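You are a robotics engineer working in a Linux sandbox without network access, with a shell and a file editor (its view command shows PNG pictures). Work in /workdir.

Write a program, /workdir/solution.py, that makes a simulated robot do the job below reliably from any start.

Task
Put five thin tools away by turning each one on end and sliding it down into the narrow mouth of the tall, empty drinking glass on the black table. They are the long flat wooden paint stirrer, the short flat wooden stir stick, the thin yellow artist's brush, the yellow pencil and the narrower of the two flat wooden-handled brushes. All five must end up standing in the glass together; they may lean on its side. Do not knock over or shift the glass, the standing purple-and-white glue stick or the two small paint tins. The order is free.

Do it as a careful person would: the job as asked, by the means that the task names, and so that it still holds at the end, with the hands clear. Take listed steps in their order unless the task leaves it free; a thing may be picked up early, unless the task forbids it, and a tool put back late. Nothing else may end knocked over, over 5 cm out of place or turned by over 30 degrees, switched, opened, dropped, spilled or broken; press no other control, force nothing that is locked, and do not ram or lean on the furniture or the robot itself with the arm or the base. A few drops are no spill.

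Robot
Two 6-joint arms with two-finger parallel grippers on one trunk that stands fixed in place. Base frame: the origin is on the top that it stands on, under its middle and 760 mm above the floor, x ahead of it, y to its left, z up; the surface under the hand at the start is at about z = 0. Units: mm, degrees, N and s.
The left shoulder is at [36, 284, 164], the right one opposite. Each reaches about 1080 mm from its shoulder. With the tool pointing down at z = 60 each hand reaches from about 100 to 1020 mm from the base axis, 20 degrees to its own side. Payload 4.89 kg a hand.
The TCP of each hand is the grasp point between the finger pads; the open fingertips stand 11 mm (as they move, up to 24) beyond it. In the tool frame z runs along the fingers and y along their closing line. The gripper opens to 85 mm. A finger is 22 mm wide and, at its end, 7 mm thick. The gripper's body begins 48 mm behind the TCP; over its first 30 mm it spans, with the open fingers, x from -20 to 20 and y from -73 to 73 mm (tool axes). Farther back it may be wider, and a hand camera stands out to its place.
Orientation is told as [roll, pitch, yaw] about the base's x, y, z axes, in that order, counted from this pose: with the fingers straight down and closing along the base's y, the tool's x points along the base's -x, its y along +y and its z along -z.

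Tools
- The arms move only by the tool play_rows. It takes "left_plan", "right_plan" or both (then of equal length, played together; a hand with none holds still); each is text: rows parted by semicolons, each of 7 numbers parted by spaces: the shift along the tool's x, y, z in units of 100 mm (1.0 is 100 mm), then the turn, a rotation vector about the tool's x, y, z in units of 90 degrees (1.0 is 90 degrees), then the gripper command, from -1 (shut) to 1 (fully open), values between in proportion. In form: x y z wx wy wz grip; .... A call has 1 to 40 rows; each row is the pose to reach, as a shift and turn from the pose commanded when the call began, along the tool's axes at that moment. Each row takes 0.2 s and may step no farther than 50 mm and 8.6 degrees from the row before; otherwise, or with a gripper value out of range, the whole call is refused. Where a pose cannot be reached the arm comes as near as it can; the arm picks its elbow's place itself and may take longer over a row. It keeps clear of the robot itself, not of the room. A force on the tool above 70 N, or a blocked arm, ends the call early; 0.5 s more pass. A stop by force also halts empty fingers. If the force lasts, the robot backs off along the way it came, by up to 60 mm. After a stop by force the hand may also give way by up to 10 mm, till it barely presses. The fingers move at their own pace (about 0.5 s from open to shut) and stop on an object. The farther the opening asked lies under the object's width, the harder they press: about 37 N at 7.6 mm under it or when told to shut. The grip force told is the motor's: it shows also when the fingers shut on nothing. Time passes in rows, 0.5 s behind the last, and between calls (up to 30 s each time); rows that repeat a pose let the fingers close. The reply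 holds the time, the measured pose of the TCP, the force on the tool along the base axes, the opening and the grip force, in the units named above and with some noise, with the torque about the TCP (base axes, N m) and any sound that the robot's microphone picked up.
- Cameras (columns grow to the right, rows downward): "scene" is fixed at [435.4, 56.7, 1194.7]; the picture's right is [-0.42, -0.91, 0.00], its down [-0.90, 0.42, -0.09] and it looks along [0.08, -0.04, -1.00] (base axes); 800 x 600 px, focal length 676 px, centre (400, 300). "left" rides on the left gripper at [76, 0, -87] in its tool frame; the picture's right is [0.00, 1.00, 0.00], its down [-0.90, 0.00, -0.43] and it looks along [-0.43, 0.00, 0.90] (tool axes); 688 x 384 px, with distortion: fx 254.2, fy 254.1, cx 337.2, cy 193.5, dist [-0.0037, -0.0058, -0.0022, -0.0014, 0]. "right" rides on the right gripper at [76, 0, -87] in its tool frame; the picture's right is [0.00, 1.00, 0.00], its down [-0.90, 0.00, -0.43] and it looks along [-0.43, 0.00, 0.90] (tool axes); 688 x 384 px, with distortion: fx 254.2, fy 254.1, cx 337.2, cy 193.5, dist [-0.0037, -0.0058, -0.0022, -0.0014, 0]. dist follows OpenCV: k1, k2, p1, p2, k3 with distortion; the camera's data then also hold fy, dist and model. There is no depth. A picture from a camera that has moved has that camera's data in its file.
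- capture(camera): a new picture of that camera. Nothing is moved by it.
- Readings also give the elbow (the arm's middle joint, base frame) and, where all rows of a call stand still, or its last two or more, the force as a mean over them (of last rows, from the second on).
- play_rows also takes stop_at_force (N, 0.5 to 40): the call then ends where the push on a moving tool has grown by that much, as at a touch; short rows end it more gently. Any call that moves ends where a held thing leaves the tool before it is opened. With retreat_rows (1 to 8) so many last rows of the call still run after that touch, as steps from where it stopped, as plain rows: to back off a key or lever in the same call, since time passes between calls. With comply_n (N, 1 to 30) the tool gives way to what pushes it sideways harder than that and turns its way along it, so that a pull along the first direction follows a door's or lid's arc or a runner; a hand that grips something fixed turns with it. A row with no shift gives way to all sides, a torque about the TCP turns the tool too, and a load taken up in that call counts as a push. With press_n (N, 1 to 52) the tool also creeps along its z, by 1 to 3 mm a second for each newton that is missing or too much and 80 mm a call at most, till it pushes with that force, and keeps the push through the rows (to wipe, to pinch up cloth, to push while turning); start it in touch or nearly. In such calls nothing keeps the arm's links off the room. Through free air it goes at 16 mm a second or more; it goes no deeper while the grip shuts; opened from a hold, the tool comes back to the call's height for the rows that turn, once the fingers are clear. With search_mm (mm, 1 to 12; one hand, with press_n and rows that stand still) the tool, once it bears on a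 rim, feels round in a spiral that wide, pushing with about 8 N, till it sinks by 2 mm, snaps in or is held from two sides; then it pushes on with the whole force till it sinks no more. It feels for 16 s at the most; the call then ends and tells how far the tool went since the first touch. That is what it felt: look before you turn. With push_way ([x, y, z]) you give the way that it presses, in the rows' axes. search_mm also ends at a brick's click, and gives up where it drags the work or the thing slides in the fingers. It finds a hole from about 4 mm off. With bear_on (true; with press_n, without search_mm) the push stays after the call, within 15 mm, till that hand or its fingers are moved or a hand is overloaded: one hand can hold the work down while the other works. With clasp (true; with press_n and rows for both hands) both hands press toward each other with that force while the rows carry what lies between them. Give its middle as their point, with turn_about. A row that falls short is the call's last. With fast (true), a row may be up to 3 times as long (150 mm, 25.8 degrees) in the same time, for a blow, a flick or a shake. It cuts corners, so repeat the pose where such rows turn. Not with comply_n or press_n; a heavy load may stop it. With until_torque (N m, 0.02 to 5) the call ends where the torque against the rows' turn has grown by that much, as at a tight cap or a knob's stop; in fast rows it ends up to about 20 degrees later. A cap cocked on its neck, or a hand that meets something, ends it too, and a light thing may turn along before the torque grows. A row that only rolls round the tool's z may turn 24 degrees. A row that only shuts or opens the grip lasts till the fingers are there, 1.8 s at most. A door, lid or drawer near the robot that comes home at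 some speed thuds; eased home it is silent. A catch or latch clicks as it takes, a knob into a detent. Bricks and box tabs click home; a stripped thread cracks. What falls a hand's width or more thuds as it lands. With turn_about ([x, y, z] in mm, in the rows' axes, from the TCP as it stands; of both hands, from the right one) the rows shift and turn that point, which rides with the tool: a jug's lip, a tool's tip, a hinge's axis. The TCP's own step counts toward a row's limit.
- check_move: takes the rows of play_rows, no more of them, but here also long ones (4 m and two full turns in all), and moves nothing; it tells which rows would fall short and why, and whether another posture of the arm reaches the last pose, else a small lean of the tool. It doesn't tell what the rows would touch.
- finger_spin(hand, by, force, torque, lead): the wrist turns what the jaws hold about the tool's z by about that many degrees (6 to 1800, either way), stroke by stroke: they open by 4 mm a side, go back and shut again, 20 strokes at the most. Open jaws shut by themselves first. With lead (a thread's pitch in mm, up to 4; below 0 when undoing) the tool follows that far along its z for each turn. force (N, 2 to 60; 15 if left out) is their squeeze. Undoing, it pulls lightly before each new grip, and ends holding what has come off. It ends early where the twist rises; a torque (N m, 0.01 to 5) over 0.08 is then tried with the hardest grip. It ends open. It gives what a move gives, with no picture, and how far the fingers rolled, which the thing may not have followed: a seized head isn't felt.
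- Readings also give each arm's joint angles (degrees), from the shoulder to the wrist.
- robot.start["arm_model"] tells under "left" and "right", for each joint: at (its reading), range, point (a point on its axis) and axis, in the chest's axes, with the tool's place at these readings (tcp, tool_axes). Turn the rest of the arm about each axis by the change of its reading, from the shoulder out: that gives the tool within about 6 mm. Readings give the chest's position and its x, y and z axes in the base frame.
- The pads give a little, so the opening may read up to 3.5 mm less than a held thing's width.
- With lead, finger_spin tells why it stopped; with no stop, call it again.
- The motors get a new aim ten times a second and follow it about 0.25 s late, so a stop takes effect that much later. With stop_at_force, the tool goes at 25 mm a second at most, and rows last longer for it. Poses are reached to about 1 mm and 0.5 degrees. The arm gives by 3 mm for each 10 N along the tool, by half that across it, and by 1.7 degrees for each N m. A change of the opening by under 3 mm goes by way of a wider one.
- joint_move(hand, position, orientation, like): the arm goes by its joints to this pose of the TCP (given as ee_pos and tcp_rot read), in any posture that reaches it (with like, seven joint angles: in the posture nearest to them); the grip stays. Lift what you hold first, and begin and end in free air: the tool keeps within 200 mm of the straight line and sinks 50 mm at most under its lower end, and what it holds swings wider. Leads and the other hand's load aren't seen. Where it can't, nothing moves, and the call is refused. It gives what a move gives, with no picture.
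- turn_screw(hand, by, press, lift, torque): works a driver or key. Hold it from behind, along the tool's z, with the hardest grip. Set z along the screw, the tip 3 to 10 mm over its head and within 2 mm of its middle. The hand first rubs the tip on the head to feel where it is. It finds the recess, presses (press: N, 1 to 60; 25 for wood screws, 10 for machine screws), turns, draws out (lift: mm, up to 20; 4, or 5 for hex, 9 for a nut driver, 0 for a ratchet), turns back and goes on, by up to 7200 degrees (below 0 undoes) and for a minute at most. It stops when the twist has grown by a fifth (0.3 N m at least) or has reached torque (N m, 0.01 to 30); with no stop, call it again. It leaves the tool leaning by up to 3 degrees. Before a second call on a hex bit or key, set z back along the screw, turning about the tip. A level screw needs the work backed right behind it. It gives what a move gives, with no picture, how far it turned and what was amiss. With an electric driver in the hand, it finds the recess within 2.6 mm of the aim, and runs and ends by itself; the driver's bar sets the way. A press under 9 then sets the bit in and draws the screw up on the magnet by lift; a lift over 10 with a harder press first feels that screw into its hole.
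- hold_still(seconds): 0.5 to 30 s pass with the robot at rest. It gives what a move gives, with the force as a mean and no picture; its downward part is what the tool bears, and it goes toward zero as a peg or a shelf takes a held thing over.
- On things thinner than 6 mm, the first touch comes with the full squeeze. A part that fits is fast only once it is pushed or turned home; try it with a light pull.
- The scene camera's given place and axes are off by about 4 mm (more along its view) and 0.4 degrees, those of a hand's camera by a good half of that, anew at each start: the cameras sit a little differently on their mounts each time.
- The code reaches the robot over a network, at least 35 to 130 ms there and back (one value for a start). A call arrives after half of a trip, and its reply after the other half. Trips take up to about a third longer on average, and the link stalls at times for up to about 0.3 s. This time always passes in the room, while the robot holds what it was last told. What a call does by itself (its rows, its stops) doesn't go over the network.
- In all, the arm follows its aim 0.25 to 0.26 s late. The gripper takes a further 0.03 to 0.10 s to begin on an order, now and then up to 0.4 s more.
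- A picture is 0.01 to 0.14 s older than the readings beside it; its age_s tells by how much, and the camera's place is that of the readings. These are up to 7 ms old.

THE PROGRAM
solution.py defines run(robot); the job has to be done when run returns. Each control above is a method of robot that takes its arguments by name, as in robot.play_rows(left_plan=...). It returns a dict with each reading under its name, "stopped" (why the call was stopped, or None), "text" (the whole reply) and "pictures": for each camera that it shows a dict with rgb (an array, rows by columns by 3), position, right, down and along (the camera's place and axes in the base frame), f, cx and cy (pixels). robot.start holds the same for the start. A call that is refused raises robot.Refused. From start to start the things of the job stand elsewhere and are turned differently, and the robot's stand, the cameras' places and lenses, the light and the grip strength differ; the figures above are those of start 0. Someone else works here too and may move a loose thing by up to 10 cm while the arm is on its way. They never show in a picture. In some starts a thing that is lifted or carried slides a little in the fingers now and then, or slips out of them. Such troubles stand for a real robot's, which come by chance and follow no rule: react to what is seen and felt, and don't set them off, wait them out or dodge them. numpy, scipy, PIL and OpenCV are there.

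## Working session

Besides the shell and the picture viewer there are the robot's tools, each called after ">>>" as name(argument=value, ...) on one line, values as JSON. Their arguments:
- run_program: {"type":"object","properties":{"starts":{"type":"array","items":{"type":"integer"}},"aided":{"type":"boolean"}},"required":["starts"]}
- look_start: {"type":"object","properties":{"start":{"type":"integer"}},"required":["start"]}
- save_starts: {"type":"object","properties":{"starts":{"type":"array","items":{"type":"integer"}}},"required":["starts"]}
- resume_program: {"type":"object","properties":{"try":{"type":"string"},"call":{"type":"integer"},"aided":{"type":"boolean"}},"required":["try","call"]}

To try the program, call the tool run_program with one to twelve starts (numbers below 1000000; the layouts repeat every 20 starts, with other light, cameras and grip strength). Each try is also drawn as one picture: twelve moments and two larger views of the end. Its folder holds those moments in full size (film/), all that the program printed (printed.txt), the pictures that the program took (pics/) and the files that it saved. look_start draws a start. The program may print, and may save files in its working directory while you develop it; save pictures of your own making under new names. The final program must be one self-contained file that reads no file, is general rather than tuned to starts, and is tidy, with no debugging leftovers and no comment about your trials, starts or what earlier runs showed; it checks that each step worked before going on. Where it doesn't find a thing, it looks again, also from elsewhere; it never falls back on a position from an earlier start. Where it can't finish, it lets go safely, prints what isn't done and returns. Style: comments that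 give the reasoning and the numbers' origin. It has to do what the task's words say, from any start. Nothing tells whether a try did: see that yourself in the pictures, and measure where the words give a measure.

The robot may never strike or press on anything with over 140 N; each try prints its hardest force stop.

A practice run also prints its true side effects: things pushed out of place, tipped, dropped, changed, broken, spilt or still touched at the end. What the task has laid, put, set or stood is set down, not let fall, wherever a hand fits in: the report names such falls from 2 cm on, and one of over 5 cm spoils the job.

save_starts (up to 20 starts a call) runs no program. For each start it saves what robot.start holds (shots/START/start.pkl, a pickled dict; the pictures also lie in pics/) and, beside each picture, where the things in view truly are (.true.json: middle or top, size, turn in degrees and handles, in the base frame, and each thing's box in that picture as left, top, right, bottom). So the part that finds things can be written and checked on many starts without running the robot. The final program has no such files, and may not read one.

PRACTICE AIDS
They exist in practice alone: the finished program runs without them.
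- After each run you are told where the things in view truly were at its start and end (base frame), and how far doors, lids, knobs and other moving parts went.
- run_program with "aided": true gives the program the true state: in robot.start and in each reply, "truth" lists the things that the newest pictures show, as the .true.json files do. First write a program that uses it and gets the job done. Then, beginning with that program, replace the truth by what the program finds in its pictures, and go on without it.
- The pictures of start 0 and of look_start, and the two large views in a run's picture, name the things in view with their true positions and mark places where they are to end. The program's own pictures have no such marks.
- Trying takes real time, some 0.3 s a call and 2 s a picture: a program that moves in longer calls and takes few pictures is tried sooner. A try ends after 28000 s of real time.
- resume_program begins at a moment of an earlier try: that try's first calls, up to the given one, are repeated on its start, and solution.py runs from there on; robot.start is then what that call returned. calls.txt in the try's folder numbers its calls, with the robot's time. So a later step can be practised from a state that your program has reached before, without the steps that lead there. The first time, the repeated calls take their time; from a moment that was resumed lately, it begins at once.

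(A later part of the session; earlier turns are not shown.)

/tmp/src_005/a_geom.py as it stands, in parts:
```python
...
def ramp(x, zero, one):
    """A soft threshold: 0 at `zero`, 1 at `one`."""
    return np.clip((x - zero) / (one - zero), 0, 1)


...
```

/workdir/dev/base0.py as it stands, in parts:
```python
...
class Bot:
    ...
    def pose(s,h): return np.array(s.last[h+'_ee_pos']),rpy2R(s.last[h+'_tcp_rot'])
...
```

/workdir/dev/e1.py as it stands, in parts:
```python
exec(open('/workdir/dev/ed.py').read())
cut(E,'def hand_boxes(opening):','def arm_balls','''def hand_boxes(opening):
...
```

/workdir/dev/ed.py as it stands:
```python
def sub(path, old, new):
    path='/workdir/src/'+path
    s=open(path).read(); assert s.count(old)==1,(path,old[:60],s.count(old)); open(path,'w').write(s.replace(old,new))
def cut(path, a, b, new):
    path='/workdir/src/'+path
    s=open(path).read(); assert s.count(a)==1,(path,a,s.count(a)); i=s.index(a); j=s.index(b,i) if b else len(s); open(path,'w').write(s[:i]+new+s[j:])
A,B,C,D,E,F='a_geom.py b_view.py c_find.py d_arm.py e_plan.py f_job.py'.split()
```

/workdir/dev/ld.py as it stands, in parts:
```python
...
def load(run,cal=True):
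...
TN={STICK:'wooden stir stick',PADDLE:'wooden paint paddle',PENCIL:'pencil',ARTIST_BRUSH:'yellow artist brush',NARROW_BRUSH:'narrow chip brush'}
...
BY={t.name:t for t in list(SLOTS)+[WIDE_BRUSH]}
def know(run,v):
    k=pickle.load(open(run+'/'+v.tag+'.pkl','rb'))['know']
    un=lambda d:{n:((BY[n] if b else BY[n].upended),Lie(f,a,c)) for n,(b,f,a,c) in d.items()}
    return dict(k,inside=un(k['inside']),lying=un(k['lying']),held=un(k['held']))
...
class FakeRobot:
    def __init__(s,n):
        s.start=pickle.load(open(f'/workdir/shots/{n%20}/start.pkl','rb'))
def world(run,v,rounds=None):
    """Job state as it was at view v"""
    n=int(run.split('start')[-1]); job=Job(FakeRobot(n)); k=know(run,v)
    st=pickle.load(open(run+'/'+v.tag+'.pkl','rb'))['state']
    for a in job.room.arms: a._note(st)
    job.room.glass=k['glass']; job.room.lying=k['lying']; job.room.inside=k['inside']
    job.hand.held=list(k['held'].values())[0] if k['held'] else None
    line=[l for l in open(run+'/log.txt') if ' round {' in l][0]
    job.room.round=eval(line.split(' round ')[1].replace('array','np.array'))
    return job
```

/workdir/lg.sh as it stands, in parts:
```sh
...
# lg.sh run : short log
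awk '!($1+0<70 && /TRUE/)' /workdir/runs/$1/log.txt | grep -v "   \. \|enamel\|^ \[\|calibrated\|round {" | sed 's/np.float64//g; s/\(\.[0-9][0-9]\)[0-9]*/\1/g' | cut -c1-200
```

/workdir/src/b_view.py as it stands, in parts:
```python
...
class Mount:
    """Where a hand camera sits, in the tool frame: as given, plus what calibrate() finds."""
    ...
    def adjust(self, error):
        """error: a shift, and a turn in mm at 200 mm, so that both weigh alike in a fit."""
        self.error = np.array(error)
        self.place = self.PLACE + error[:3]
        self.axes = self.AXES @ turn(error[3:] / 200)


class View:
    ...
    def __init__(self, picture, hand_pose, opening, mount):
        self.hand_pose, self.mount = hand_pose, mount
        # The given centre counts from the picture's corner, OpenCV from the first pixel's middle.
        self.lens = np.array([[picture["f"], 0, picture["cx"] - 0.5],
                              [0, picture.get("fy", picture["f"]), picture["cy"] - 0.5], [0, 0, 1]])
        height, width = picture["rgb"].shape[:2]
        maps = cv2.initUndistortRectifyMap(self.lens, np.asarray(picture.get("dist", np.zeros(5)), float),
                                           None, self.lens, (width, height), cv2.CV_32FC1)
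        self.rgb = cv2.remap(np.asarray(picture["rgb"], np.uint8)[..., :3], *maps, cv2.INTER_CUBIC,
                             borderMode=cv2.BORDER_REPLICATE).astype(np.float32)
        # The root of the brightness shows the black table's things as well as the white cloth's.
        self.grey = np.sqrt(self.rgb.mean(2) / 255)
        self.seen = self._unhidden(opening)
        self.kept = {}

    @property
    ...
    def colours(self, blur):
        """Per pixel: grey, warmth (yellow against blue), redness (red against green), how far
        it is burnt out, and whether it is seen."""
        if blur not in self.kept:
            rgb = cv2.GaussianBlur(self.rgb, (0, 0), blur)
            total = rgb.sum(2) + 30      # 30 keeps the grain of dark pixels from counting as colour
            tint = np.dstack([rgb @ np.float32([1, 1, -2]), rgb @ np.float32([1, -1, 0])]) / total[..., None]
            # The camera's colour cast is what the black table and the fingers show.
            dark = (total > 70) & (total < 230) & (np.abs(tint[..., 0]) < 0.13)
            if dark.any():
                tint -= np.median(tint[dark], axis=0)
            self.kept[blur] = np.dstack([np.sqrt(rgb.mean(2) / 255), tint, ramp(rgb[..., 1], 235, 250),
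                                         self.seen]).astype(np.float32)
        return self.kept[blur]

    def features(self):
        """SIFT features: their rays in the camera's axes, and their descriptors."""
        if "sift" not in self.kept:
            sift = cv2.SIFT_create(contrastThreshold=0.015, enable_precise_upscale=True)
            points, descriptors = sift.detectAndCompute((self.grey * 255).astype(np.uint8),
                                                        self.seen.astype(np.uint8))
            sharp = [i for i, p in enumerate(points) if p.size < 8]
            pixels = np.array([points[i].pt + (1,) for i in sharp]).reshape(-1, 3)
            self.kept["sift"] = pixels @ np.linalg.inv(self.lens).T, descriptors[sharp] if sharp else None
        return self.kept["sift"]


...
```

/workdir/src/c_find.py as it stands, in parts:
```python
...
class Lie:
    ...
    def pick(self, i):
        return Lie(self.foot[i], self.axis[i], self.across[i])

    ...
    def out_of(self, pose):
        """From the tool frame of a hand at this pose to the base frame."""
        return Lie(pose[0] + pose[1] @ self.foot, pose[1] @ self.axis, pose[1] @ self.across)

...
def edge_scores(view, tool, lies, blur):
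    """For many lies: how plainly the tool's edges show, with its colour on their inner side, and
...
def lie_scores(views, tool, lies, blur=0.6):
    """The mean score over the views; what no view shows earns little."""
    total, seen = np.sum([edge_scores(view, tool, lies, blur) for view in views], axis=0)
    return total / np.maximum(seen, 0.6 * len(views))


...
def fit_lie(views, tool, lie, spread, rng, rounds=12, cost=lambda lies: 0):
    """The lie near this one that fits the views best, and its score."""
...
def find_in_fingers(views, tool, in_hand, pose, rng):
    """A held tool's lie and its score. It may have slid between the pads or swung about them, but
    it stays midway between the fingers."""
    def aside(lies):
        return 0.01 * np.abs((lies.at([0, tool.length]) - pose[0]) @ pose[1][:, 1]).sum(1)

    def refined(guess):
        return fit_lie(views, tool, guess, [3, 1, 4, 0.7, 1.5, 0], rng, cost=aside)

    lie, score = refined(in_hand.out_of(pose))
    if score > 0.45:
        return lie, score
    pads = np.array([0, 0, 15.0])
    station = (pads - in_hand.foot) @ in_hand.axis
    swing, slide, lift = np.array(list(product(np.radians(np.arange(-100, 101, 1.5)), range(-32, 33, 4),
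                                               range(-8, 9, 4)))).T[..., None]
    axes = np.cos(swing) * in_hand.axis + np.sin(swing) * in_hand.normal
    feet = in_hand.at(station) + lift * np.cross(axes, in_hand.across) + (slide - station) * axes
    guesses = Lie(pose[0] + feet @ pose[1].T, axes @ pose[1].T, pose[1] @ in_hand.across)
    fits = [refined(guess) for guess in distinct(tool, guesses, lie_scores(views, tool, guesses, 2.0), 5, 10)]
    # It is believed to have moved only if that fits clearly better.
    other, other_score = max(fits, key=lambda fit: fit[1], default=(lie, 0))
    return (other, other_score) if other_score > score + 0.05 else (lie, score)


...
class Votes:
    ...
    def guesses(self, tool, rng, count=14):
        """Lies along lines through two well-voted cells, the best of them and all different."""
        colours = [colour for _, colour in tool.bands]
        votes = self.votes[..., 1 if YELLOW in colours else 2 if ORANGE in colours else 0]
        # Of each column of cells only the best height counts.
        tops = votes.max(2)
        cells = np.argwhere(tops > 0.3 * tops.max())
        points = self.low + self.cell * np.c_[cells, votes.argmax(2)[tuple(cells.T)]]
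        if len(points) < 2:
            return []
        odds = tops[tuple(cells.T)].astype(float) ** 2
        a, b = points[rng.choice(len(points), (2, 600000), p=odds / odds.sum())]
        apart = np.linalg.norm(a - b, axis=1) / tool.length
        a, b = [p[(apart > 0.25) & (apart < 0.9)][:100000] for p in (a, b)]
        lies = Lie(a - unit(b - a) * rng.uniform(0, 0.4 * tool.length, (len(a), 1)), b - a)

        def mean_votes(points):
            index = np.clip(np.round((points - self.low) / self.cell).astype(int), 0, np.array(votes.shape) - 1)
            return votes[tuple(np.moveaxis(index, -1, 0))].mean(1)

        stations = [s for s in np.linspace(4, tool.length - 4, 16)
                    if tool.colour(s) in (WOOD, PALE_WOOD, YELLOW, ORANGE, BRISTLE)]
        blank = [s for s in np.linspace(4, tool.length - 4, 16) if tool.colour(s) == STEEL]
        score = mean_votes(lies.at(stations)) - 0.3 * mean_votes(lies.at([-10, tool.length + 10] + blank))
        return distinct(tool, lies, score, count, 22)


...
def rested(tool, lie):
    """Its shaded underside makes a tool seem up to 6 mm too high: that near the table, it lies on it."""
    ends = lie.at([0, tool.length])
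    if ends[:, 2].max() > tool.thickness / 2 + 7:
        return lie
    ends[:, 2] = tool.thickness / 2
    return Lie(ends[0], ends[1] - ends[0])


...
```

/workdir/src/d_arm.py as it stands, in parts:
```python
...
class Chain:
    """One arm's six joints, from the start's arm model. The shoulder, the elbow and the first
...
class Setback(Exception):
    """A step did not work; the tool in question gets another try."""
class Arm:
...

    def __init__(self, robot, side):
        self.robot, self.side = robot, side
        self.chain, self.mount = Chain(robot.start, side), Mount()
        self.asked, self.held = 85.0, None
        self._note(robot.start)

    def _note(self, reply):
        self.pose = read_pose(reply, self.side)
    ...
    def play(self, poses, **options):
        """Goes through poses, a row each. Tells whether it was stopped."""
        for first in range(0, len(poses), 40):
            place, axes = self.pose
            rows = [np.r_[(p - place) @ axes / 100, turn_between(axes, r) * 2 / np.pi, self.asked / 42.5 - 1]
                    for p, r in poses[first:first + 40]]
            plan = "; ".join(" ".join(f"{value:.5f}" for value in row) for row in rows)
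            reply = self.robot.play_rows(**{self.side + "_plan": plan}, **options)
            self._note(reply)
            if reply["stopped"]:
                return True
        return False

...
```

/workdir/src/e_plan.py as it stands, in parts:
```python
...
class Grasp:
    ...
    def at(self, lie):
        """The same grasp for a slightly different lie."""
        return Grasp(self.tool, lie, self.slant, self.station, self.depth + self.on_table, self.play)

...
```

>>> run_program(starts=[13,33], aided=true)

```text
start 13: the program ran to its end; ended at 301 s after 254 calls; force stops 0; side effects: none; picture: runs/011_start13/film.png
truly, at the start (base frame, mm): wooden paint paddle middle [500.0, 230.0, 74.0], turned -90.0 degrees; tall glass middle [613.0, 76.0, 75.0], turned 130.0 degrees; round display stand middle [604.0, -166.0, 34.0], turned -90.0 degrees; yellow artist brush middle [375.0, -164.0, 42.0], turned 0.0 degrees; pencil middle [822.0, 230.0, 4.0], turned -62.0 degrees; narrow chip brush middle [382.0, -188.0, 46.0], turned -6.0 degrees; wooden stir stick middle [830.0, 50.0, 73.0], turned -90.0 degrees; glue stick middle [967.0, 96.0, 49.0], turned 153.0 degrees; pearl paint flip lid middle [585.0, -268.0, 159.0], turned to -0.0 degrees (shut 0.0, open 150.0); gold paint flip lid middle [611.0, -222.0, 159.0], turned to -0.0 degrees (shut 0.0, open 150.0); black bottle cap middle [586.0, -268.0, 148.0], turned -86.0 degrees; black bottle cap middle [611.0, -222.0, 148.0], turned -98.0 degrees; brown jar lid middle [661.0, -140.0, 185.0], turned -89.0 degrees; silver paint flip lid middle [630.0, -285.0, 159.0], turned to -0.0 degrees (shut 0.0, open 150.0); black bottle cap middle [630.0, -285.0, 148.0], turned -70.0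 degrees; silver glitter paint flip lid middle [589.0, -88.0, 159.0], turned to -0.0 degrees (shut 0.0, open 150.0)
truly, at the end (base frame, mm): wooden paint paddle middle [500.0, 230.0, 74.0], turned -90.0 degrees; tall glass middle [613.0, 76.0, 75.0], turned 130.0 degrees; round display stand middle [604.0, -166.0, 34.0], turned -90.0 degrees; yellow artist brush middle [375.0, -164.0, 42.0], turned 0.0 degrees; pencil middle [822.0, 230.0, 4.0], turned -62.0 degrees; narrow chip brush middle [382.0, -188.0, 46.0], turned -6.0 degrees; wooden stir stick middle [722.0, 176.0, 1.0], turned -78.0 degrees; glue stick middle [967.0, 96.0, 49.0], turned 153.0 degrees; small enamel tin middle [830.0, 50.0, 36.0], turned -90.0 degrees; small enamel tin middle [500.0, 230.0, 36.0], turned -90.0 degrees; glitter paint cup middle [685.0, 400.0, 22.0], turned -90.0 degrees; gold paint cup middle [585.0, 370.0, 22.0], turned -90.0 degrees; gold glitter paint bottle middle [565.0, -57.0, 107.0], turned -93.0 degrees; black bottle cap middle [565.0, -57.0, 148.0], turned -93.0 degrees; silver glitter paint bottle middle [589.0, -88.0, 107.0], turned -76.0 degrees; gold glitter paint flip lid middle [565.0, -57.0, 159.0], turned to -0.0 degrees (shut 0.0, open 150.0)
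truly, parts that move: pearl paint flip lid turns from 0 (shut) to 150 (open) degrees: -0 at the start, -0 to -0 on the way, -0 at the end; gold paint flip lid turns from 0 (shut) to 150 (open) degrees: -0 at the start, -0 to -0 on the way, -0 at the end; silver paint flip lid turns from 0 (shut) to 150 (open) degrees: -0 at the start, -0 to -0 on the way, -0 at the end; silver glitter paint flip lid turns from 0 (shut) to 150 (open) degrees: -0 at the start, -0 to -0 on the way, -0 at the end; gold glitter paint flip lid turns from 0 (shut) to 150 (open) degrees: -0 at the start, -0 to -0 on the way, -0 at the end

start 33: the program ran to its end; ended at 290 s after 231 calls; force stops 0; side effects: none; picture: runs/011_start33/film.png
truly, at the start (base frame, mm): wooden paint paddle middle [500.0, 230.0, 74.0], turned -90.0 degrees; tall glass middle [613.0, 76.0, 75.0], turned 130.0 degrees; round display stand middle [604.0, -166.0, 34.0], turned -90.0 degrees; yellow artist brush middle [375.0, -164.0, 42.0], turned 0.0 degrees; pencil middle [822.0, 230.0, 4.0], turned -62.0 degrees; narrow chip brush middle [382.0, -188.0, 46.0], turned -6.0 degrees; wooden stir stick middle [830.0, 50.0, 73.0], turned -90.0 degrees; glue stick middle [967.0, 96.0, 49.0], turned 153.0 degrees; gold glitter paint flip lid middle [565.0, -57.0, 159.0], turned to -0.0 degrees (shut 0.0, open 150.0); silver glitter paint flip lid middle [589.0, -88.0, 159.0], turned to -0.0 degrees (shut 0.0, open 150.0); black bottle cap middle [565.0, -57.0, 148.0], turned -93.0 degrees; black bottle cap middle [589.0, -88.0, 148.0], turned -76.0 degrees; brown jar lid middle [661.0, -140.0, 185.0], turned -89.0 degrees; gold paint flip lid middle [611.0, -222.0, 159.0], turned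 to -0.0 degrees (shut 0.0, open 150.0); pearl paint flip lid middle [585.0, -268.0, 159.0], turned to -0.0 degrees (shut 0.0, open 150.0); black bottle cap middle [611.0, -222.0, 148.0], turned -98.0 degrees
truly, at the end (base frame, mm): wooden paint paddle middle [500.0, 230.0, 74.0], turned -90.0 degrees; tall glass middle [613.0, 76.0, 75.0], turned 130.0 degrees; round display stand middle [604.0, -166.0, 34.0], turned -90.0 degrees; yellow artist brush middle [375.0, -164.0, 42.0], turned 0.0 degrees; pencil middle [822.0, 230.0, 4.0], turned -62.0 degrees; narrow chip brush middle [382.0, -188.0, 46.0], turned -6.0 degrees; wooden stir stick middle [721.0, 175.0, 1.0], turned -87.0 degrees; glue stick middle [967.0, 96.0, 49.0], turned 153.0 degrees; small enamel tin middle [830.0, 50.0, 36.0], turned -90.0 degrees; small enamel tin middle [500.0, 230.0, 36.0], turned -90.0 degrees; glitter paint cup middle [685.0, 400.0, 22.0], turned -90.0 degrees; gold paint cup middle [585.0, 370.0, 22.0], turned -90.0 degrees; gold glitter paint bottle middle [565.0, -57.0, 107.0], turned -93.0 degrees; black bottle cap middle [565.0, -57.0, 148.0], turned -93.0 degrees; gold glitter paint flip lid middle [565.0, -57.0, 159.0], turned to -0.0 degrees (shut 0.0, open 150.0); silver glitter paint bottle middle [589.0, -88.0, 107.0], turned -76.0 degrees
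truly, parts that move: gold glitter paint flip lid turns from 0 (shut) to 150 (open) degrees: -0 at the start, -0 to -0 on the way, -0 at the end; silver glitter paint flip lid turns from 0 (shut) to 150 (open) degrees: -0 at the start, -0 to -0 on the way, -0 at the end; gold paint flip lid turns from 0 (shut) to 150 (open) degrees: -0 at the start, -0 to -0 on the way, -0 at the end; pearl paint flip lid turns from 0 (shut) to 150 (open) degrees: -0 at the start, -0 to -0 on the way, -0 at the end; silver paint flip lid turns from 0 (shut) to 150 (open) degrees: -0 at the start, -0 to -0 on the way, -0 at the end
```

```bash
cd /workdir && for r in 13 33; do grep "####\|closed\|squeezed\|left the\|Error" runs/011_start$r/log.txt | sed 's/np.float64//g' | cut -c1-130; done
```

```text
  26.1 #### try 62 6 full [68.7 11.2] [720.0, 174.0, 1.0] 0
  35.6   closed 18.1 44.5 z 25.7 26.2 [-1.5  0.   2.4] [720.0, 174.0, 1.0] 0
  38.4   squeezed 18.1 45.0 [720.0, 172.0, 11.0] 4 OK
  44.0 #### try 69 6 full [74.7 19.7] [721.0, 178.0, 2.0] 4
  54.5   closed 18.0 45.0 z 25.9 26.6 [ 1.1 -0.6  1.8] [721.0, 178.0, 2.0] 4
  57.3   squeezed 18.0 45.1 [720.0, 179.0, 11.0] 0 OK
  63.4 #### try 55 6 full [65.4  7.4] [720.0, 173.0, 1.0] 0
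  70.3   closed 17.8 44.7 z 25.5 26.1 [ 0.9 -0.6  2.2] [720.0, 173.0, 1.0] 0
  73.1   squeezed 17.9 44.8 [721.0, 173.0, 11.0] 5 OK
  78.7 #### try 76 6 full [74.  22.5] [718.0, 176.0, 2.0] 5
  87.0   closed 17.7 44.3 z 25.5 26.4 [-0.7  0.1  2. ] [718.0, 176.0, 2.0] 5
  89.8   squeezed 17.3 44.8 [716.0, 176.0, 10.0] 5 OK
  95.2 #### try 62 6 gentle [70.8 13.4] [722.0, 175.0, 2.0] 5
 106.1   closed 17.8 17.7 z 26.0 26.5 [0.2 0.4 2.4] [722.0, 175.0, 2.0] 5
 109.1   squeezed 17.8 44.9 [722.0, 175.0, 11.0] 0 OK
 114.7 #### try 62 2.5 full [72.6 13.1] [720.0, 176.0, 1.0] 0
 123.2   closed 17.9 44.4 z 26.4 26.6 [0.4 0.4 0. ] [720.0, 176.0, 1.0] 0
 126.0   squeezed 17.9 44.3 [720.0, 175.0, 12.0] 1 OK
 131.9 #### try 62 6 press [69.4 11.9] [719.0, 176.0, 2.0] 1
 141.5   closed 17.8 40.1 z 26.2 26.5 [ 0.  -0.8  6.8] [719.0, 176.0, 2.0] 1
 144.3   squeezed 17.8 40.2 [719.0, 177.0, 7.0] 2 OK
 149.7 #### try 90 2.5 full [82.8 26.5] [720.0, 174.0, 1.0] 2
 158.4   closed 0.0 34.8 z 24.1 25.5 [-0.8  0.   3.5] [720.0, 174.0, 1.0] 2
 159.8    . 129 l  5 [718.7, 170.3, 27.9] [-0.1, 0.2, -88.6] 0.0 [-0.5, 0.5, -0.3] stopped in row 4 (left hand): the held thing le
 161.0   squeezed 0.0 34.9 [720.0, 174.0, 1.0] 2 FAIL
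 165.6 #### try 76 2.5 gentle [76.9 22.5] [720.0, 174.0, 1.0] 2
 176.1   closed 18.1 17.1 z 25.9 26.1 [-0.4 -0.1 -0.1] [720.0, 174.0, 1.0] 2
 179.1   squeezed 17.9 45.3 [721.0, 175.0, 12.0] 1 OK
 185.1 #### try 90 6 press_n [79.4 26.5] [719.0, 174.0, 1.0] 1
 198.4   closed 0.2 35.1 z 23.8 25.4 [-1.8 -1.7  9.9] [719.0, 174.0, 1.0] 1
 200.0    . 164 l  5 [719.5, 171.3, 27.9] [-0.1, -0.1, -88.0] 0.2 [0.7, 0.2, 0.8] stopped in row 5 (left hand): the held thing lef
 201.2   squeezed 0.2 33.9 [719.0, 174.0, 1.0] 1 FAIL
 206.3 #### try 62 6 press_n [68.1 11.2] [719.0, 174.0, 1.0] 1
 218.0   closed 17.9 41.0 z 25.9 26.7 [-0.3 -1.9  8.9] [719.0, 174.0, 1.0] 1
 220.8   squeezed 17.9 41.3 [718.0, 176.0, 5.0] 0 FAIL
 225.6 #### try 69 2.5 gentle [74.1 19.7] [720.0, 174.0, 1.0] 0
 236.0   closed 18.1 17.7 z 26.3 26.5 [-0.4 -0.6 -0.3] [720.0, 174.0, 1.0] 0
 238.7    . 198 l  3 [720.4, 159.0, 35.7] [-0.1, 21.0, -89.4] 0.0 [0.2, 0.9, -0.3] stopped in row 3 (left hand): the held thing le
 238.7   squeezed 0.0 36.6 [733.0, 175.0, 1.0] 0 FAIL
 244.3 #### try 62 6 full [72.6  9.3] [749.0, 177.0, 1.0] 0
 255.0   closed 17.3 44.9 z 26.1 26.8 [0.2 0.4 1.6] [749.0, 177.0, 1.0] 0
 257.9   squeezed 17.3 44.5 [749.0, 177.0, 11.0] 0 OK
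 263.9 #### try 69 6 full [73.  19.7] [720.0, 175.0, 1.0] 0
 273.6   closed 17.9 45.3 z 26.1 26.5 [ 0.6 -0.4  2.3] [720.0, 175.0, 1.0] 0
 276.4   squeezed 17.9 44.7 [720.0, 175.0, 10.0] 0 OK
 281.9 #### try 45 6 full [68.2  6.9] [720.0, 176.0, 2.0] 0
 293.0   closed 17.8 45.3 z 24.3 24.8 [ 0.  -1.3  1.7] [720.0, 176.0, 2.0] 0
 295.8   squeezed 17.8 45.3 [719.0, 176.0, 9.0] 1 OK
  29.1 #### try 62 6 full [70.1 12.6] [721.0, 175.0, 1.0] 0
  41.1   closed 18.0 22.9 z 25.9 26.6 [ 1.5 -0.6  1. ] [721.0, 175.0, 1.0] 0
  44.1   squeezed 18.0 22.9 [721.0, 175.0, 11.0] 5 OK
  50.0 #### try 69 6 full [71.3 18.9] [719.0, 175.0, 2.0] 5
  60.0   closed 18.2 22.9 z 25.8 26.4 [ 1.4 -0.8  1.2] [719.0, 175.0, 2.0] 5
  63.0   squeezed 18.2 22.3 [719.0, 176.0, 11.0] 1 OK
  68.8 #### try 55 6 full [65.5  8.6] [720.0, 173.0, 1.0] 1
  76.0   closed 18.0 22.8 z 25.6 26.3 [ 0.8 -0.1  1.7] [720.0, 173.0, 1.0] 1
  79.0   squeezed 18.0 22.1 [721.0, 174.0, 11.0] 6 OK
  84.8 #### try 76 6 full [74.2 22.5] [720.0, 174.0, 2.0] 6
  96.7   closed 17.9 23.0 z 25.6 26.2 [0.3 0.4 3.4] [720.0, 174.0, 2.0] 6
  99.7   squeezed 17.9 22.8 [719.0, 175.0, 10.0] 1 OK
 105.5 #### try 62 6 gentle [69.4 12.4] [721.0, 174.0, 2.0] 1
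 114.2   closed 17.9 12.8 z 25.9 26.4 [-0.6  0.5  2.8] [721.0, 174.0, 2.0] 1
 117.2   squeezed 17.9 22.4 [721.0, 174.0, 11.0] 3 OK
 123.5 #### try 62 2.5 full [72.  12.8] [720.0, 175.0, 2.0] 3
 132.2   closed 18.0 22.9 z 26.5 26.7 [ 1.5 -0.3  1.4] [720.0, 175.0, 2.0] 3
 135.2   squeezed 18.0 23.0 [720.0, 176.0, 11.0] 1 OK
 141.0 #### try 62 6 press [69.5 12.9] [721.0, 174.0, 1.0] 1
 153.2   closed 17.8 22.5 z 25.9 26.3 [ 1.4 -1.1  5.4] [721.0, 174.0, 1.0] 1
 156.2   squeezed 17.8 22.5 [720.0, 174.0, 8.0] 0 OK
 161.6 #### try 90 2.5 full [84.1 26.5] [721.0, 175.0, 1.0] 0
 170.4   closed 0.0 13.6 z 24.1 25.7 [ 0.9 -0.7  4.2] [721.0, 175.0, 1.0] 0
 172.1    . 133 l  5 [721.0, 170.8, 29.7] [0.0, 0.2, -88.0] 0.0 [-0.2, -0.5, 0.6] stopped in row 5 (left hand): the held thing lef
 173.3   squeezed 0.0 18.5 [721.0, 175.0, 1.0] 0 FAIL
 178.3 #### try 76 2.5 gentle [78.4 22.5] [721.0, 175.0, 1.0] 0
 188.3   closed 18.1 10.8 z 26.2 26.2 [-0.3  0.6 -0.1] [721.0, 175.0, 1.0] 0
 191.5   squeezed 18.1 22.3 [721.0, 176.0, 11.0] 0 OK
 197.4 #### try 90 6 press_n [80.8 26.5] [720.0, 175.0, 1.0] 0
 208.4   closed 0.0 13.2 z 23.8 25.3 [-0.9 -0.8  9.7] [720.0, 175.0, 1.0] 0
 210.2    . 164 l  5 [719.8, 171.0, 30.1] [0.0, -0.1, -88.1] 0.0 [0.2, 0.5, 0.3] stopped in row 5 (left hand): the held thing left
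 211.5   squeezed 0.0 18.6 [720.0, 175.0, 1.0] 0 FAIL
 216.7 #### try 62 6 press_n [67.3 10.1] [717.0, 175.0, 1.0] 0
 228.0   closed 18.1 20.7 z 25.9 26.4 [-0.7  0.  11.2] [717.0, 175.0, 1.0] 0
 230.9   squeezed 18.1 20.8 [717.0, 175.0, 7.0] 0 OK
 236.2 #### try 69 2.5 gentle [74.9 19.7] [720.0, 175.0, 1.0] 0
 246.9   closed 17.9 10.6 z 26.7 26.8 [0.  1.8 1.3] [720.0, 175.0, 1.0] 0
 250.1   squeezed 17.7 22.5 [720.0, 175.0, 11.0] 0 OK
 256.0 #### try 62 6 full [69.6 13.2] [720.0, 175.0, 1.0] 0
 262.8   closed 17.9 22.8 z 25.9 26.5 [0.3 0.2 2.1] [720.0, 175.0, 1.0] 0
 265.8   squeezed 17.9 22.5 [720.0, 175.0, 10.0] 0 OK
 271.6 #### try 69 6 full [72.3 19.7] [720.0, 175.0, 1.0] 0
 280.6   closed 17.9 23.0 z 26.1 26.6 [0.  0.3 2.2] [720.0, 175.0, 1.0] 0
 283.6   squeezed 17.9 23.6 [720.0, 175.0, 10.0] 0 OK
 289.5 #### try 45 6 full [64.8 -2.5] [721.0, 175.0, 1.0] 0
```

```bash
cd /workdir && for r in runs/00[67]_*; do echo -n "${r#runs/}: "; grep "in hand" $r/log.txt | python3 -c "
import sys,re
o=[]
for l in sys.stdin:
    m=re.findall(r'\[([^\]]*)\]',l); v=[float(x) for x in m[1].split()]; o.append('(%.0f %.0f %.0f)'%(v[0],v[2],v[5]))
print(*o)"; done; grep -h "grasp " runs/00[67]_*/log.txt | awk '{print $3,$4,$5,$6,$7,$8,$10}' | sort | uniq -c | sort -k1nr | head -40; grep -n "TRUE pencil" runs/003_start0/log.txt | head -5;  grep -B8 -A2 -m2 "TRUE pencil" runs/003_start0/log.txt | tail -12 | cut -c1-180
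```

```text
006_start1: (-1 1 1) (-1 1 5) (0 2 0) (-0 1 -1) (-0 -1 -2)
006_start2: (-1 3 2) (-1 1 -2) (-0 0 0) (-2 -25 -1) (0 1 -1)
006_start3: (-1 3 2) (-1 2 4) (-0 3 -0) (1 1 0) (-1 0 -0)
006_start4: (-1 0 2) (-0 1 4) (-1 1 -1) (1 -0 -1) (1 -0 -4)
006_start5: 
006_start6: (-1 3 2) (-0 2 3) (-0 0 -0) (-0 1 0) (-1 -0 1)
007_start10: (-1 -6 2) (-1 -7 6) (-1 3 -0) (-2 -9 1) (-0 -0 -3)
007_start11: 
007_start12: 
007_start13: 
007_start14: 
007_start15: (-2 -7 5) (-0 3 -1) (-0 0 -0) (-1 -19 -0)
007_start16: (-1 1 2) (-1 1 5) (1 3 -2) (1 1 -0) (-0 -2 -1)
007_start17: (-1 -5 2) (-1 -5 5) (-5 -1 1) (-1 -8 1) (-0 -1 -3)
007_start5: (-16 2 -0) (-1 2 6) (-0 1 -1) (0 -0 2) (0 -1 -4)
007_start7: 
007_start8: (-1 2 2) (-1 2 4) (-1 1 -2) (-0 0 -0) (0 0 -3)
007_start9: (-17 1 1) (-1 1 4) (2 -1 1) (1 0 -0) (-0 0 -2)
      7 True True 76 162 2.5 6 0
      6 True False 76 164.0 3.4 6 0
      6 True True 62 242 6 6 0
      6 True True 76 166 3.5 6 0
      5 False True 75 98 3.5 2 0
      5 True False 62 154.0 10 6 0
      5 True False 76 164.0 3.4 6 14.5
      5 True True 76 162 2.5 6 19.3
      4 True True 62 242 6 6 13.0
      3 True True 62 154 10 6 0
      3 True True 62 154 10 6 9.1
      3 True True 76 166 3.5 6 14.9
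      2 False True 90 28 0.5 6 0
      2 False True 90 98 3.5 1.4 22.0
      2 False True 90 98 3.5 2 0
      2 True True 76 158 3.4 6 0
      1 False False 75 116.0 3.5 2.7 22.8
      1 False False 90 82.0 3.4 6 22.0
      1 False False 90 94.0 3.4 6 0
      1 False True 60 94 1.7 6 0
      1 False True 90 110 6 6 22.0
      1 False True 90 98 3.5 2 22.0
      1 True False 62 154.0 10 6 9.1
      1 True False 62 242.0 6 6 0
      1 True False 62 242.0 6 6 13.0
      1 True False 69 160.0 3.4 6 0
      1 True True 76 154 6 6 10.9
      1 True True 76 170 3.5 6 0
      1 True True 76 170 3.5 6 12.0
      1 True True 76 178 3.5 1.4 4.0
      1 True True 76 238 1.5 6 0grep: runs/003_start0/log.txt: No such file or directory
grep: runs/003_start0/log.txt: No such file or directory
```

```bash
cd /workdir && for r in 5 9; do grep -B7 -A16 -m1 "in hand" runs/007_start$r/log.txt | cut -c1-210; echo; done; ls runs/003_start0; grep -i "pencil" runs/003_start0/printed.txt | head
```

```text
 169.4       TRUE wooden stir stick [781.0, 100.0, 123.0] -90.0 0 [122.0, 125.0]
 169.4 lifted 0.64 (0.67, 'mid [780.5 100.  125. ] yaw 90.1 tilt 0.5  || true [781.0, 100.0, 123.0] -90.0 0')
 169.4 way in 0.0 ab [[13.   -0.  ]
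 [21.98 -0.  ]] drop 4.1 az -30
 177.6    . 49 l swing<travel<stand_in_glass 32 [579.9, 254.6, 330.9] [-0.2, -57.9, -29.6] 17.8 [-0.8, -0.8, -0.1] 
 177.6       TRUE wooden stir stick [589.0, 249.0, 249.0] 153.0 85 [174.0, 324.0]
 185.9    . 50 r swing<travel<look_at<watch<measure_hold<stand_in_glass 37 [491.1, 143.8, 329.2] [-0.3, -28.0, 60.2] 85.1 [0.3, 0.5, -0.6] 
 185.9 in hand 0.36 [0.32, 0.42] [-15.75  -0.27   1.65 -15.73  -0.06  -0.19] mid [587.3 249.9 233.2] yaw -27.5 tilt 85.2  || true [589.0, 249.0, 249.0] 153.0 85
 185.9 way in 0.0 ab [[13.   -0.  ]
 [21.98 -0.  ]] drop 0.0 az -30
 190.0    . 53 l line<stand_in_glass 2 [578.3, 256.5, 333.7] [0.2, -58.8, -30.4] 17.8 [-0.7, -0.4, 0.2] 
 190.0       TRUE wooden stir stick [589.0, 250.0, 252.0] 150.0 86 [177.0, 327.0]
 196.4    . 54 l feel<stand_in_glass 20 [570.6, 260.2, 197.2] [0.4, -59.3, -30.5] 17.8 [0.2, -0.2, 0.3] 
 196.4       TRUE wooden stir stick [582.0, 254.0, 115.0] 149.0 87 [40.0, 190.0]
 199.6    . 55 l feel<stand_in_glass 11 [568.5, 260.7, 183.7] [0.1, -58.7, -29.8] 17.8 [-0.4, 0.1, 0.2] 
 199.6       TRUE wooden stir stick [579.0, 255.0, 102.0] 152.0 86 [27.0, 177.0]
 199.6 inserted False [-1.92 -0.12 -2.73] [-0.4  0.1  0.2] mid [577.2 255.6  86.1] yaw -29.3 tilt 86.0  || true [579.0, 255.0, 102.0] 152.0 86
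 201.2    . 56 l grip<let_go<stand_in_glass 3 [568.5, 260.7, 183.8] [0.1, -58.7, -29.8] 24.7 [0.2, 0.1, -0.1] 
 201.2       TRUE wooden stir stick [581.0, 254.0, 89.0] 153.0 85 [14.0, 164.0]
 202.5    . 57 l line<stand_in_glass 3 [528.6, 284.0, 212.3] [0.1, -58.8, -29.8] 24.7 [-0.1, 0.3, 0.4] 
 205.4    . 58 l swing<travel<look_at<look_into_glass 10 [512.6, 294.9, 250.7] [-0.2, -21.9, -30.0] 85.2 [0.3, -0.1, -0.3] 
 207.0    . 60 r swing<travel<look_at<watch<look_into_glass 2 [493.9, 143.1, 329.9] [0.3, -27.9, 60.0] 85.1 [-0.4, -0.4, -0.4] 
 211.2    . 62 l swing<travel<look_at<look_into_glass 11 [618.0, 335.9, 234.2] [-34.8, 3.8, -32.6] 85.2 [0.0, 0.4, 0.9] 
 211.2 glass after [568.28 261.81] 0.2531508803367615

 136.9       TRUE wooden stir stick [829.0, 50.0, 123.0] -90.0 0 [122.0, 124.0]
 136.9 lifted 0.5 (0.65, 'mid [829.2  50.8 123.8] yaw 89.8 tilt -4.5  || true [829.0, 50.0, 123.0] -90.0 0')
 136.9 way in 0.0 ab [[13.   -0.  ]
 [21.98  0.  ]] drop 4.7 az -30
 144.7    . 57 l swing<travel<stand_in_glass 32 [633.3, 224.9, 331.2] [-0.3, -58.2, -29.7] 18.1 [-0.5, 0.3, 0.3] 
 144.7       TRUE wooden stir stick [643.0, 220.0, 250.0] 141.0 86 [175.0, 325.0]
 152.6    . 58 r swing<travel<look_at<watch<measure_hold<stand_in_glass 35 [547.5, 110.3, 330.5] [-0.1, -27.8, 59.7] 85.3 [0.5, 0.9, 0.3] 
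 152.6 in hand 0.37 [0.35, 0.41] [-17.1    1.56   1.1  -17.09  -0.03   1.44] mid [640.8 221.4 232.8] yaw -36.9 tilt 86.3  || true [643.0, 220.0, 250.0] 141.0 86
 152.6 way in 0.0 ab [[13.   -0.  ]
 [21.98  0.  ]] drop 0.0 az -30
 155.8    . 61 l line<stand_in_glass 2 [633.8, 224.0, 334.4] [-1.2, -58.3, -28.9] 18.1 [0.5, 0.1, -0.3] 
 155.8       TRUE wooden stir stick [643.0, 219.0, 253.0] 149.0 86 [178.0, 328.0]
 162.3    . 62 l feel<stand_in_glass 20 [625.7, 229.3, 197.6] [-1.2, -58.3, -28.9] 18.1 [0.0, 0.1, 0.3] 
 162.3       TRUE wooden stir stick [635.0, 224.0, 116.0] 150.0 86 [41.0, 191.0]
 165.5    . 63 l feel<stand_in_glass 11 [625.3, 228.6, 185.1] [-1.3, -57.8, -28.9] 18.1 [0.0, -0.3, -0.2] 
 165.5       TRUE wooden stir stick [634.0, 224.0, 104.0] 150.0 86 [29.0, 179.0]
 165.5 inserted False [-1.07  0.08 -2.17] [ 0.  -0.3 -0.2] mid [631.7 224.6  86.6] yaw -28.8 tilt 85.9  || true [634.0, 224.0, 104.0] 150.0 86
 167.1    . 64 l grip<let_go<stand_in_glass 3 [625.3, 228.5, 185.1] [-1.3, -57.8, -28.9] 24.7 [0.6, -0.8, -0.6] 
 167.1       TRUE wooden stir stick [634.0, 226.0, 89.0] -171.0 87 [14.0, 164.0]
 168.5    . 65 l line<stand_in_glass 3 [585.5, 252.2, 214.5] [-1.3, -57.8, -28.8] 24.7 [0.0, 0.3, -0.2] 
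 171.3    . 66 l swing<travel<look_at<look_into_glass 10 [566.5, 264.0, 249.1] [0.4, -22.1, -30.4] 85.2 [-0.3, 0.1, -0.1] 
 173.0    . 68 r swing<travel<look_at<watch<look_into_glass 2 [545.5, 110.1, 332.8] [-0.1, -28.3, 60.2] 85.3 [1.1, -0.2, -0.7] 
 176.4    . 70 l swing<travel<look_at<look_into_glass 11 [669.1, 303.5, 232.2] [-35.3, 3.9, -32.8] 85.2 [0.5, 0.1, -0.4] 
 176.4 glass after [616.16 231.7 ] 0.3817862272262573

01_pre.pkl
02_shut.pkl
03_lift.pkl
04_obs.pkl
05_hover.pkl
06_in.pkl
07_out.pkl
08_pre.pkl
09_shut.pkl
10_lift.pkl
11_obs.pkl
12_hover.pkl
13_in.pkl
14_out.pkl
15_pre.pkl
16_shut.pkl
17_lift.pkl
18_obs.pkl
19_hover.pkl
20_in.pkl
21_out.pkl
22_pre.pkl
23_shut.pkl
24_lift.pkl
25_obs.pkl
26_hover.pkl
27_in.pkl
28_out.pkl
29_pre.pkl
30_shut.pkl
31_lift.pkl
32_obs.pkl
33_hover.pkl
34_in.pkl
35_out.pkl
calls.txt
film.png
printed.txt
solution.py
  TRUTH wooden stir stick [('paddle', [500.0, 230.0, 74.0], -90.0, 0, [72.0, 76.0]), (' glass', [580.0, 120.0, 75.0], -90.0, 0, [0.0, 150.0]), (' brush', [375.0, -164.0, 42.0], 0.0, 26, [-1.0, 86.0]), ('pencil', [683.0, 106.0, 4.0], 48.0, 0, [0.0, 8.0]), (' brush', [382.0, -188.0, 46.0], -6.0, 26, [-1.0, 94.0]), (' stick', [830.0, 50.0, 73.0], -90.0, 0, [72.0, 74.0])]
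  TRUTH lifted [('paddle', [500.0, 230.0, 74.0], -90.0, 0, [72.0, 76.0]), (' glass', [580.0, 120.0, 75.0], -90.0, 0, [0.0, 150.0]), (' brush', [375.0, -164.0, 42.0], 0.0, 26, [-1.0, 86.0]), ('pencil', [683.0, 106.0, 4.0], 48.0, 0, [0.0, 8.0]), (' brush', [382.0, -188.0, 46.0], -6.0, 26, [-1.0, 94.0]), (' stick', [830.0, 49.0, 135.0], -90.0, 1, [133.0, 136.0])]
  TRUTH hover [('paddle', [500.0, 230.0, 74.0], -90.0, 0, [72.0, 76.0]), (' glass', [580.0, 120.0, 75.0], -90.0, 0, [0.0, 150.0]), (' brush', [375.0, -164.0, 42.0], 0.0, 26, [-1.0, 86.0]), ('pencil', [683.0, 106.0, 4.0], 48.0, 0, [0.0, 8.0]), (' brush', [382.0, -188.0, 46.0], -6.0, 26, [-1.0, 94.0]), (' stick', [591.0, 114.0, 247.0], -17.0, 90, [172.0, 322.0])]
  TRUTH in [('paddle', [500.0, 230.0, 74.0], -90.0, 0, [72.0, 76.0]), (' glass', [580.0, 120.0, 75.0], -90.0, 0, [0.0, 150.0]), (' brush', [375.0, -164.0, 42.0], 0.0, 26, [-1.0, 86.0]), ('pencil', [683.0, 106.0, 4.0], 48.0, 0, [0.0, 8.0]), (' brush', [382.0, -188.0, 46.0], -6.0, 26, [-1.0, 94.0]), (' stick', [591.0, 114.0, 89.0], 150.0, 88, [14.0, 164.0])]
  TRUTH out [('paddle', [500.0, 230.0, 74.0], -90.0, 0, [72.0, 76.0]), (' glass', [580.0, 120.0, 75.0], -90.0, 0, [0.0, 150.0]), (' brush', [375.0, -164.0, 42.0], 0.0, 26, [-1.0, 86.0]), ('pencil', [683.0, 106.0, 4.0], 48.0, 0, [0.0, 8.0]), (' brush', [382.0, -188.0, 46.0], -6.0, 26, [-1.0, 94.0]), (' stick', [596.0, 110.0, 89.0], 140.0, 84, [14.0, 163.0])]
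  TRUTH yellow artist brush [('paddle', [500.0, 230.0, 74.0], -90.0, 0, [72.0, 76.0]), (' glass', [580.0, 120.0, 75.0], -90.0, 0, [0.0, 150.0]), (' brush', [375.0, -164.0, 42.0], 0.0, 26, [-1.0, 86.0]), ('pencil', [683.0, 106.0, 4.0], 48.0, 0, [0.0, 8.0]), (' brush', [382.0, -188.0, 46.0], -6.0, 26, [-1.0, 94.0]), (' stick', [596.0, 110.0, 89.0], 140.0, 84, [14.0, 163.0])]
  TRUTH lifted [('paddle', [500.0, 230.0, 74.0], -90.0, 0, [72.0, 76.0]), (' glass', [580.0, 120.0, 75.0], -90.0, 0, [0.0, 150.0]), (' brush', [374.0, -162.0, 102.0], -1.0, 26, [59.0, 145.0]), ('pencil', [683.0, 106.0, 4.0], 48.0, 0, [0.0, 8.0]), (' brush', [376.0, -190.0, 45.0], -6.0, 25, [-1.0, 91.0]), (' stick', [596.0, 110.0, 89.0], 140.0, 84, [14.0, 163.0])]
  TRUTH hover [('paddle', [500.0, 230.0, 74.0], -90.0, 0, [72.0, 76.0]), (' glass', [580.0, 120.0, 75.0], -90.0, 0, [0.0, 150.0]), (' brush', [585.0, 104.0, 262.0], 159.0, 91, [172.0, 352.0]), ('pencil', [683.0, 106.0, 4.0], 48.0, 0, [0.0, 8.0]), (' brush', [376.0, -190.0, 45.0], -6.0, 25, [-1.0, 91.0]), (' stick', [596.0, 110.0, 89.0], 140.0, 84, [14.0, 163.0])]
  TRUTH in [('paddle', [500.0, 230.0, 74.0], -90.0, 0, [72.0, 76.0]), (' glass', [580.0, 120.0, 75.0], -90.0, 0, [0.0, 150.0]), (' brush', [586.0, 101.0, 104.0], -61.0, 88, [14.0, 194.0]), ('pencil', [683.0, 106.0, 4.0], 48.0, 0, [0.0, 8.0]), (' brush', [376.0, -190.0, 45.0], -6.0, 25, [-1.0, 91.0]), (' stick', [597.0, 111.0, 89.0], 146.0, 83, [14.0, 163.0])]
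  TRUTH out [('paddle', [500.0, 230.0, 74.0], -90.0, 0, [72.0, 76.0]), (' glass', [580.0, 120.0, 75.0], -90.0, 0, [0.0, 150.0]), (' brush', [587.0, 100.0, 104.0], -64.0, 87, [14.0, 194.0]), ('pencil', [683.0, 106.0, 4.0], 48.0, 0, [0.0, 8.0]), (' brush', [376.0, -190.0, 45.0], -6.0, 25, [-1.0, 91.0]), (' stick', [597.0, 111.0, 89.0], 146.0, 83, [14.0, 163.0])]
```

```bash
cd /workdir && cp -r src src_007 && cat > dev/e2.py <<'E'
exec(open('/workdir/dev/ed.py').read())
# ---- memory
sub(B,"""borderMode=cv2.BORDER_REPLICATE).astype(np.float32)
        # The root of the brightness shows the black table's things as well as the white cloth's.
        self.grey = np.sqrt(self.rgb.mean(2) / 255)""","""borderMode=cv2.BORDER_REPLICATE)
        # The root of the brightness shows the black table's things as well as the white cloth's.
        self.grey = np.sqrt(self.rgb.mean(2, dtype=np.float32) / 255)""")
sub(B,"        self.kept = {}\n","        self.blurred, self.sift = {}, None\n")
sub(B,"""        if blur not in self.kept:
            rgb = cv2.GaussianBlur(self.rgb, (0, 0), blur)""","""        if blur not in self.blurred:
            rgb = cv2.GaussianBlur(self.rgb.astype(np.float32), (0, 0), blur)""")
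sub(B,"""            self.kept[blur] = np.dstack([np.sqrt(rgb.mean(2) / 255), tint, ramp(rgb[..., 1], 235, 250),
                                         self.seen]).astype(np.float32)
        return self.kept[blur]""","""            self.blurred[blur] = np.dstack([np.sqrt(rgb.mean(2) / 255), tint, ramp(rgb[..., 1], 235, 250),
                                            self.seen]).astype(np.float32)
        return self.blurred[blur]""")
sub(B,'if "sift" not in self.kept:','if self.sift is None:')
sub(B,'self.kept["sift"] = pixels','self.sift = pixels')
sub(B,'return self.kept["sift"]','return self.sift')
sub(C,'''    total, seen = np.sum([edge_scores(view, tool, lies, blur) for view in views], axis=0)
    return total''','''    batches = [lies.pick(slice(first, first + 500)) for first in range(0, len(lies.foot), 500)]
    total, seen = sum(np.hstack([edge_scores(view, tool, batch, blur) for batch in batches]) for view in views)
    return total''')
sub(C,'''        def mean_votes(points):
            index = np.clip(np.round((points - self.low) / self.cell).astype(int), 0, np.array(votes.shape) - 1)
            return votes[tuple(np.moveaxis(index, -1, 0))].mean(1)
''','''        def mean_votes(stations):
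            return sum(ndimage.map_coordinates(votes, ((lies.foot + s * lies.axis - self.low) / self.cell).T,
                                               order=0, mode="nearest") for s in stations) / len(stations)
''')
sub(C,"score = mean_votes(lies.at(stations)) - 0.3 * mean_votes(lies.at([-10, tool.length + 10] + blank))","score = mean_votes(stations) - 0.3 * mean_votes([-10, tool.length + 10] + blank)")
sub(C,"""        a, b = points[rng.choice(len(points), (2, 600000), p=odds / odds.sum())]""","""        a, b = points.astype(np.float32)[rng.choice(len(points), (2, 600000), p=odds / odds.sum())]""")
# ---- in-hand fit
cut(C,'''    def aside(lies):
        return 0.01''','    if score > 0.45:','''    held = in_hand.out_of(pose)

    def unlikely(lies):
        """An end may be hidden or pale, so without a cost the fit would drift along the sides."""
        return 0.01 * np.abs((lies.at([0, tool.length]) - pose[0]) @ pose[1][:, 1]).sum(1) \\
            + 0.003 * np.abs(np.sum((lies.foot - pose[0]) * lies.axis, 1) - in_hand.foot @ in_hand.axis)

    def refined(guess):
        return fit_lie(views, tool, guess, [3, 1, 4, 0.7, 1.5, 0], rng, cost=unlikely)

    lie, score = refined(in_hand.out_of(pose))
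''')
sub(C,"    held = in_hand.out_of(pose)\n\n    def unlikely","    def unlikely")
sub(C,"    if ends[:, 2].max() > tool.thickness / 2 + 7:","    if ends[:, 2].mean() > tool.thickness / 2 + 6:")
# ---- arms
sub(D,'''    def __init__(self, robot, side):
        self.robot, self.side = robot, side
        self.chain, self.mount = Chain(robot.start, side), Mount()
        self.asked, self.held = 85.0, None
        self._note(robot.start)

    def _note(self, reply):''','''    def __init__(self, robot, side):
        self.robot, self.side, self.other = robot, side, None
        self.chain, self.mount = Chain(robot.start, side), Mount()
        self.asked, self.held = 85.0, None
        self.note(robot.start)

    def note(self, reply):''')
sub(D,'''            self._note(reply)
            if reply["stopped"]:
''','''            self.note(reply)
            self.other.note(reply)
            # Empty fingers shut to 0; the thinnest tool is 2 mm thick.
            if any(arm.held and arm.opening < 0.8 for arm in (self, self.other)):
                raise Setback("it slipped out of the fingers")
            if reply["stopped"]:
''')
sub(D,'''        """Goes through poses, a row each. Tells whether it was stopped."""''','''        """Goes through poses, a row each. Tells whether it was stopped by a touch or a block."""''')
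E
python3 dev/e2.py; sed -i 's/a\._note(st)/a.note(st)/' dev/ld.py
cat > dev/t3.py <<'E'
exec(open('/workdir/dev/ld.py').read())
import resource
LOG=lambda *a:None
rng=np.random.default_rng(0)
for run in sorted(glob.glob('/workdir/runs/00[67]_*')):
    V=[v for v in load(run)] if glob.glob(run+'/*measure_hold*') else []
    M=[v for v in V if 'measure_hold' in v.tag]; o=[]
    for w,h in zip(M[::2],M[1::2]):
        k=know(run,h); tool,ih=list(k['held'].values())[0]
        for m,e in zip((h.mount,w.mount),k['mounts']): m.adjust(e)
        lie,s=find_in_fingers([w,h],tool,ih,h.hand_pose,rng)
        t=h.truth.get(TN[BY[tool.name]]) or w.truth.get(TN[BY[tool.name]])
        o.append('%s %.2f %s'%(tool.name[:4],s,(lie.at(tool.length/2)-t['centre']).round(0) if t else None))
    print(run[-11:],*o,flush=True)
print(resource.getrusage(0).ru_maxrss/1e3)
E
python3 dev/t3.py
```

```text
/006_start1 stir 0.40 [-1.  1. -1.] narr 0.35 [-0.  0.  1.] arti 0.61 [-0.  0.  1.] penc 0.62 [-0.  1.  2.] pain 0.39 [ 1. -0.  0.]
/006_start2 stir 0.40 [-1.  1. -1.] arti 0.50 [ 1. -0. -0.] penc 0.60 [-1. -0.  1.] pain 0.40 [ 1. -0. -0.] narr 0.29 [ 1. -2.  1.]
/006_start3 stir 0.32 [-1.  0. -1.] narr 0.34 [-1.  0. -0.] arti 0.57 [-1. -0.  0.] penc 0.60 [-0.  0.  1.] pain 0.42 [ 0. -1. -0.]
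/006_start4 stir 0.41 [-1.  0. -1.] narr 0.36 [-0.  0.  1.] arti 0.56 [ 0. -1.  1.] penc 0.60 [-1.  0.  1.] pain 0.41 [ 1. -1.  1.]
/006_start5
/006_start6 stir 0.45 [-2.  1. -1.] narr 0.37 [-1.  1.  1.] arti 0.57 [ 0. -0. -0.] penc 0.59 [-1.  0.  1.] pain 0.45 [ 1.  0. -1.]
cal None [array([-1.79,  0.62, -1.48, -0.44,  0.58, -0.96]), array([ 3.01, -1.19, -0.28,  0.61, -0.26, -0.19])] 2.998729705810547
007_start10 stir 0.34 [-1.  0. -1.] narr 0.34 [-1.  1. -0.] arti 0.58 [-1.  1. -0.] penc 0.64 [0. 0. 1.] pain 0.45 [ 1. -1.  1.]
007_start11
007_start12
007_start13
007_start14
cal None [array([ 2.31,  0.12, -1.95,  0.28,  0.78, -0.27]), array([-0.24,  1.5 ,  1.98, -0.05,  0.35,  0.59])] 3.501415729522705
007_start15 narr 0.37 [-1. -0.  1.] arti 0.58 [-1. -1.  0.] penc 0.63 [-1. -0.  2.] pain 0.35 [ 0. -1. -0.]
cal None [array([ 0.61,  0.42,  0.19, -0.31,  0.27,  0.43]), array([-0.32, -0.07,  3.55, -0.41, -0.31, -0.41])] 2.9426333904266357
007_start16 stir 0.36 [-0.  1. -1.] narr 0.33 [-1.  0.  1.] arti 0.56 [ 0. -0.  1.] penc 0.61 [-1.  0.  3.] pain 0.41 [ 1. -0.  0.]
cal None [array([-3.03,  0.12,  0.22, -0.14, -0.52, -0.13]), array([ 0.96,  1.03, -0.97,  1.06,  0.27, -0.8 ])] 2.6834263801574707
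007_start17 stir 0.38 [-2.  1. -0.] narr 0.37 [-0.  0.  1.] arti 0.55 [-1.  0. -0.] penc 0.61 [-0. -0.  2.] pain 0.42 [ 2. -0.  0.]
/007_start5 stir 0.35 [-0.  0. -0.] narr 0.34 [-1. -0.  1.] arti 0.58 [-0. -1.  1.] penc 0.57 [-0. -0. -0.] pain 0.41 [ 1. -1.  1.]
/007_start7
cal None [array([ 1.12, -0.92, -1.62, -0.39, -0.41, -0.03]), array([-0.89, -0.58,  3.41,  0.34,  0.01,  0.33])] 1.92138671875
/007_start8 stir 0.38 [-0.  1. -1.] narr 0.36 [-0.  1. -0.] arti 0.61 [ 0. -0.  1.] penc 0.62 [-0.  0.  1.] pain 0.45 [ 1. -0.  0.]
cal None [array([-0.74, -0.84,  0.64,  0.83,  0.46,  0.24]), array([ 2.05, -0.17, -0.22,  1.17, -0.53,  0.38])] 2.6235995292663574
/007_start9 stir 0.36 [-1.  1. -0.] narr 0.37 [-0.  1.  1.] arti 0.56 [-1.  0.  0.] penc 0.60 [0. 0. 2.] pain 0.46 [ 1. -1.  0.]
801.132
```

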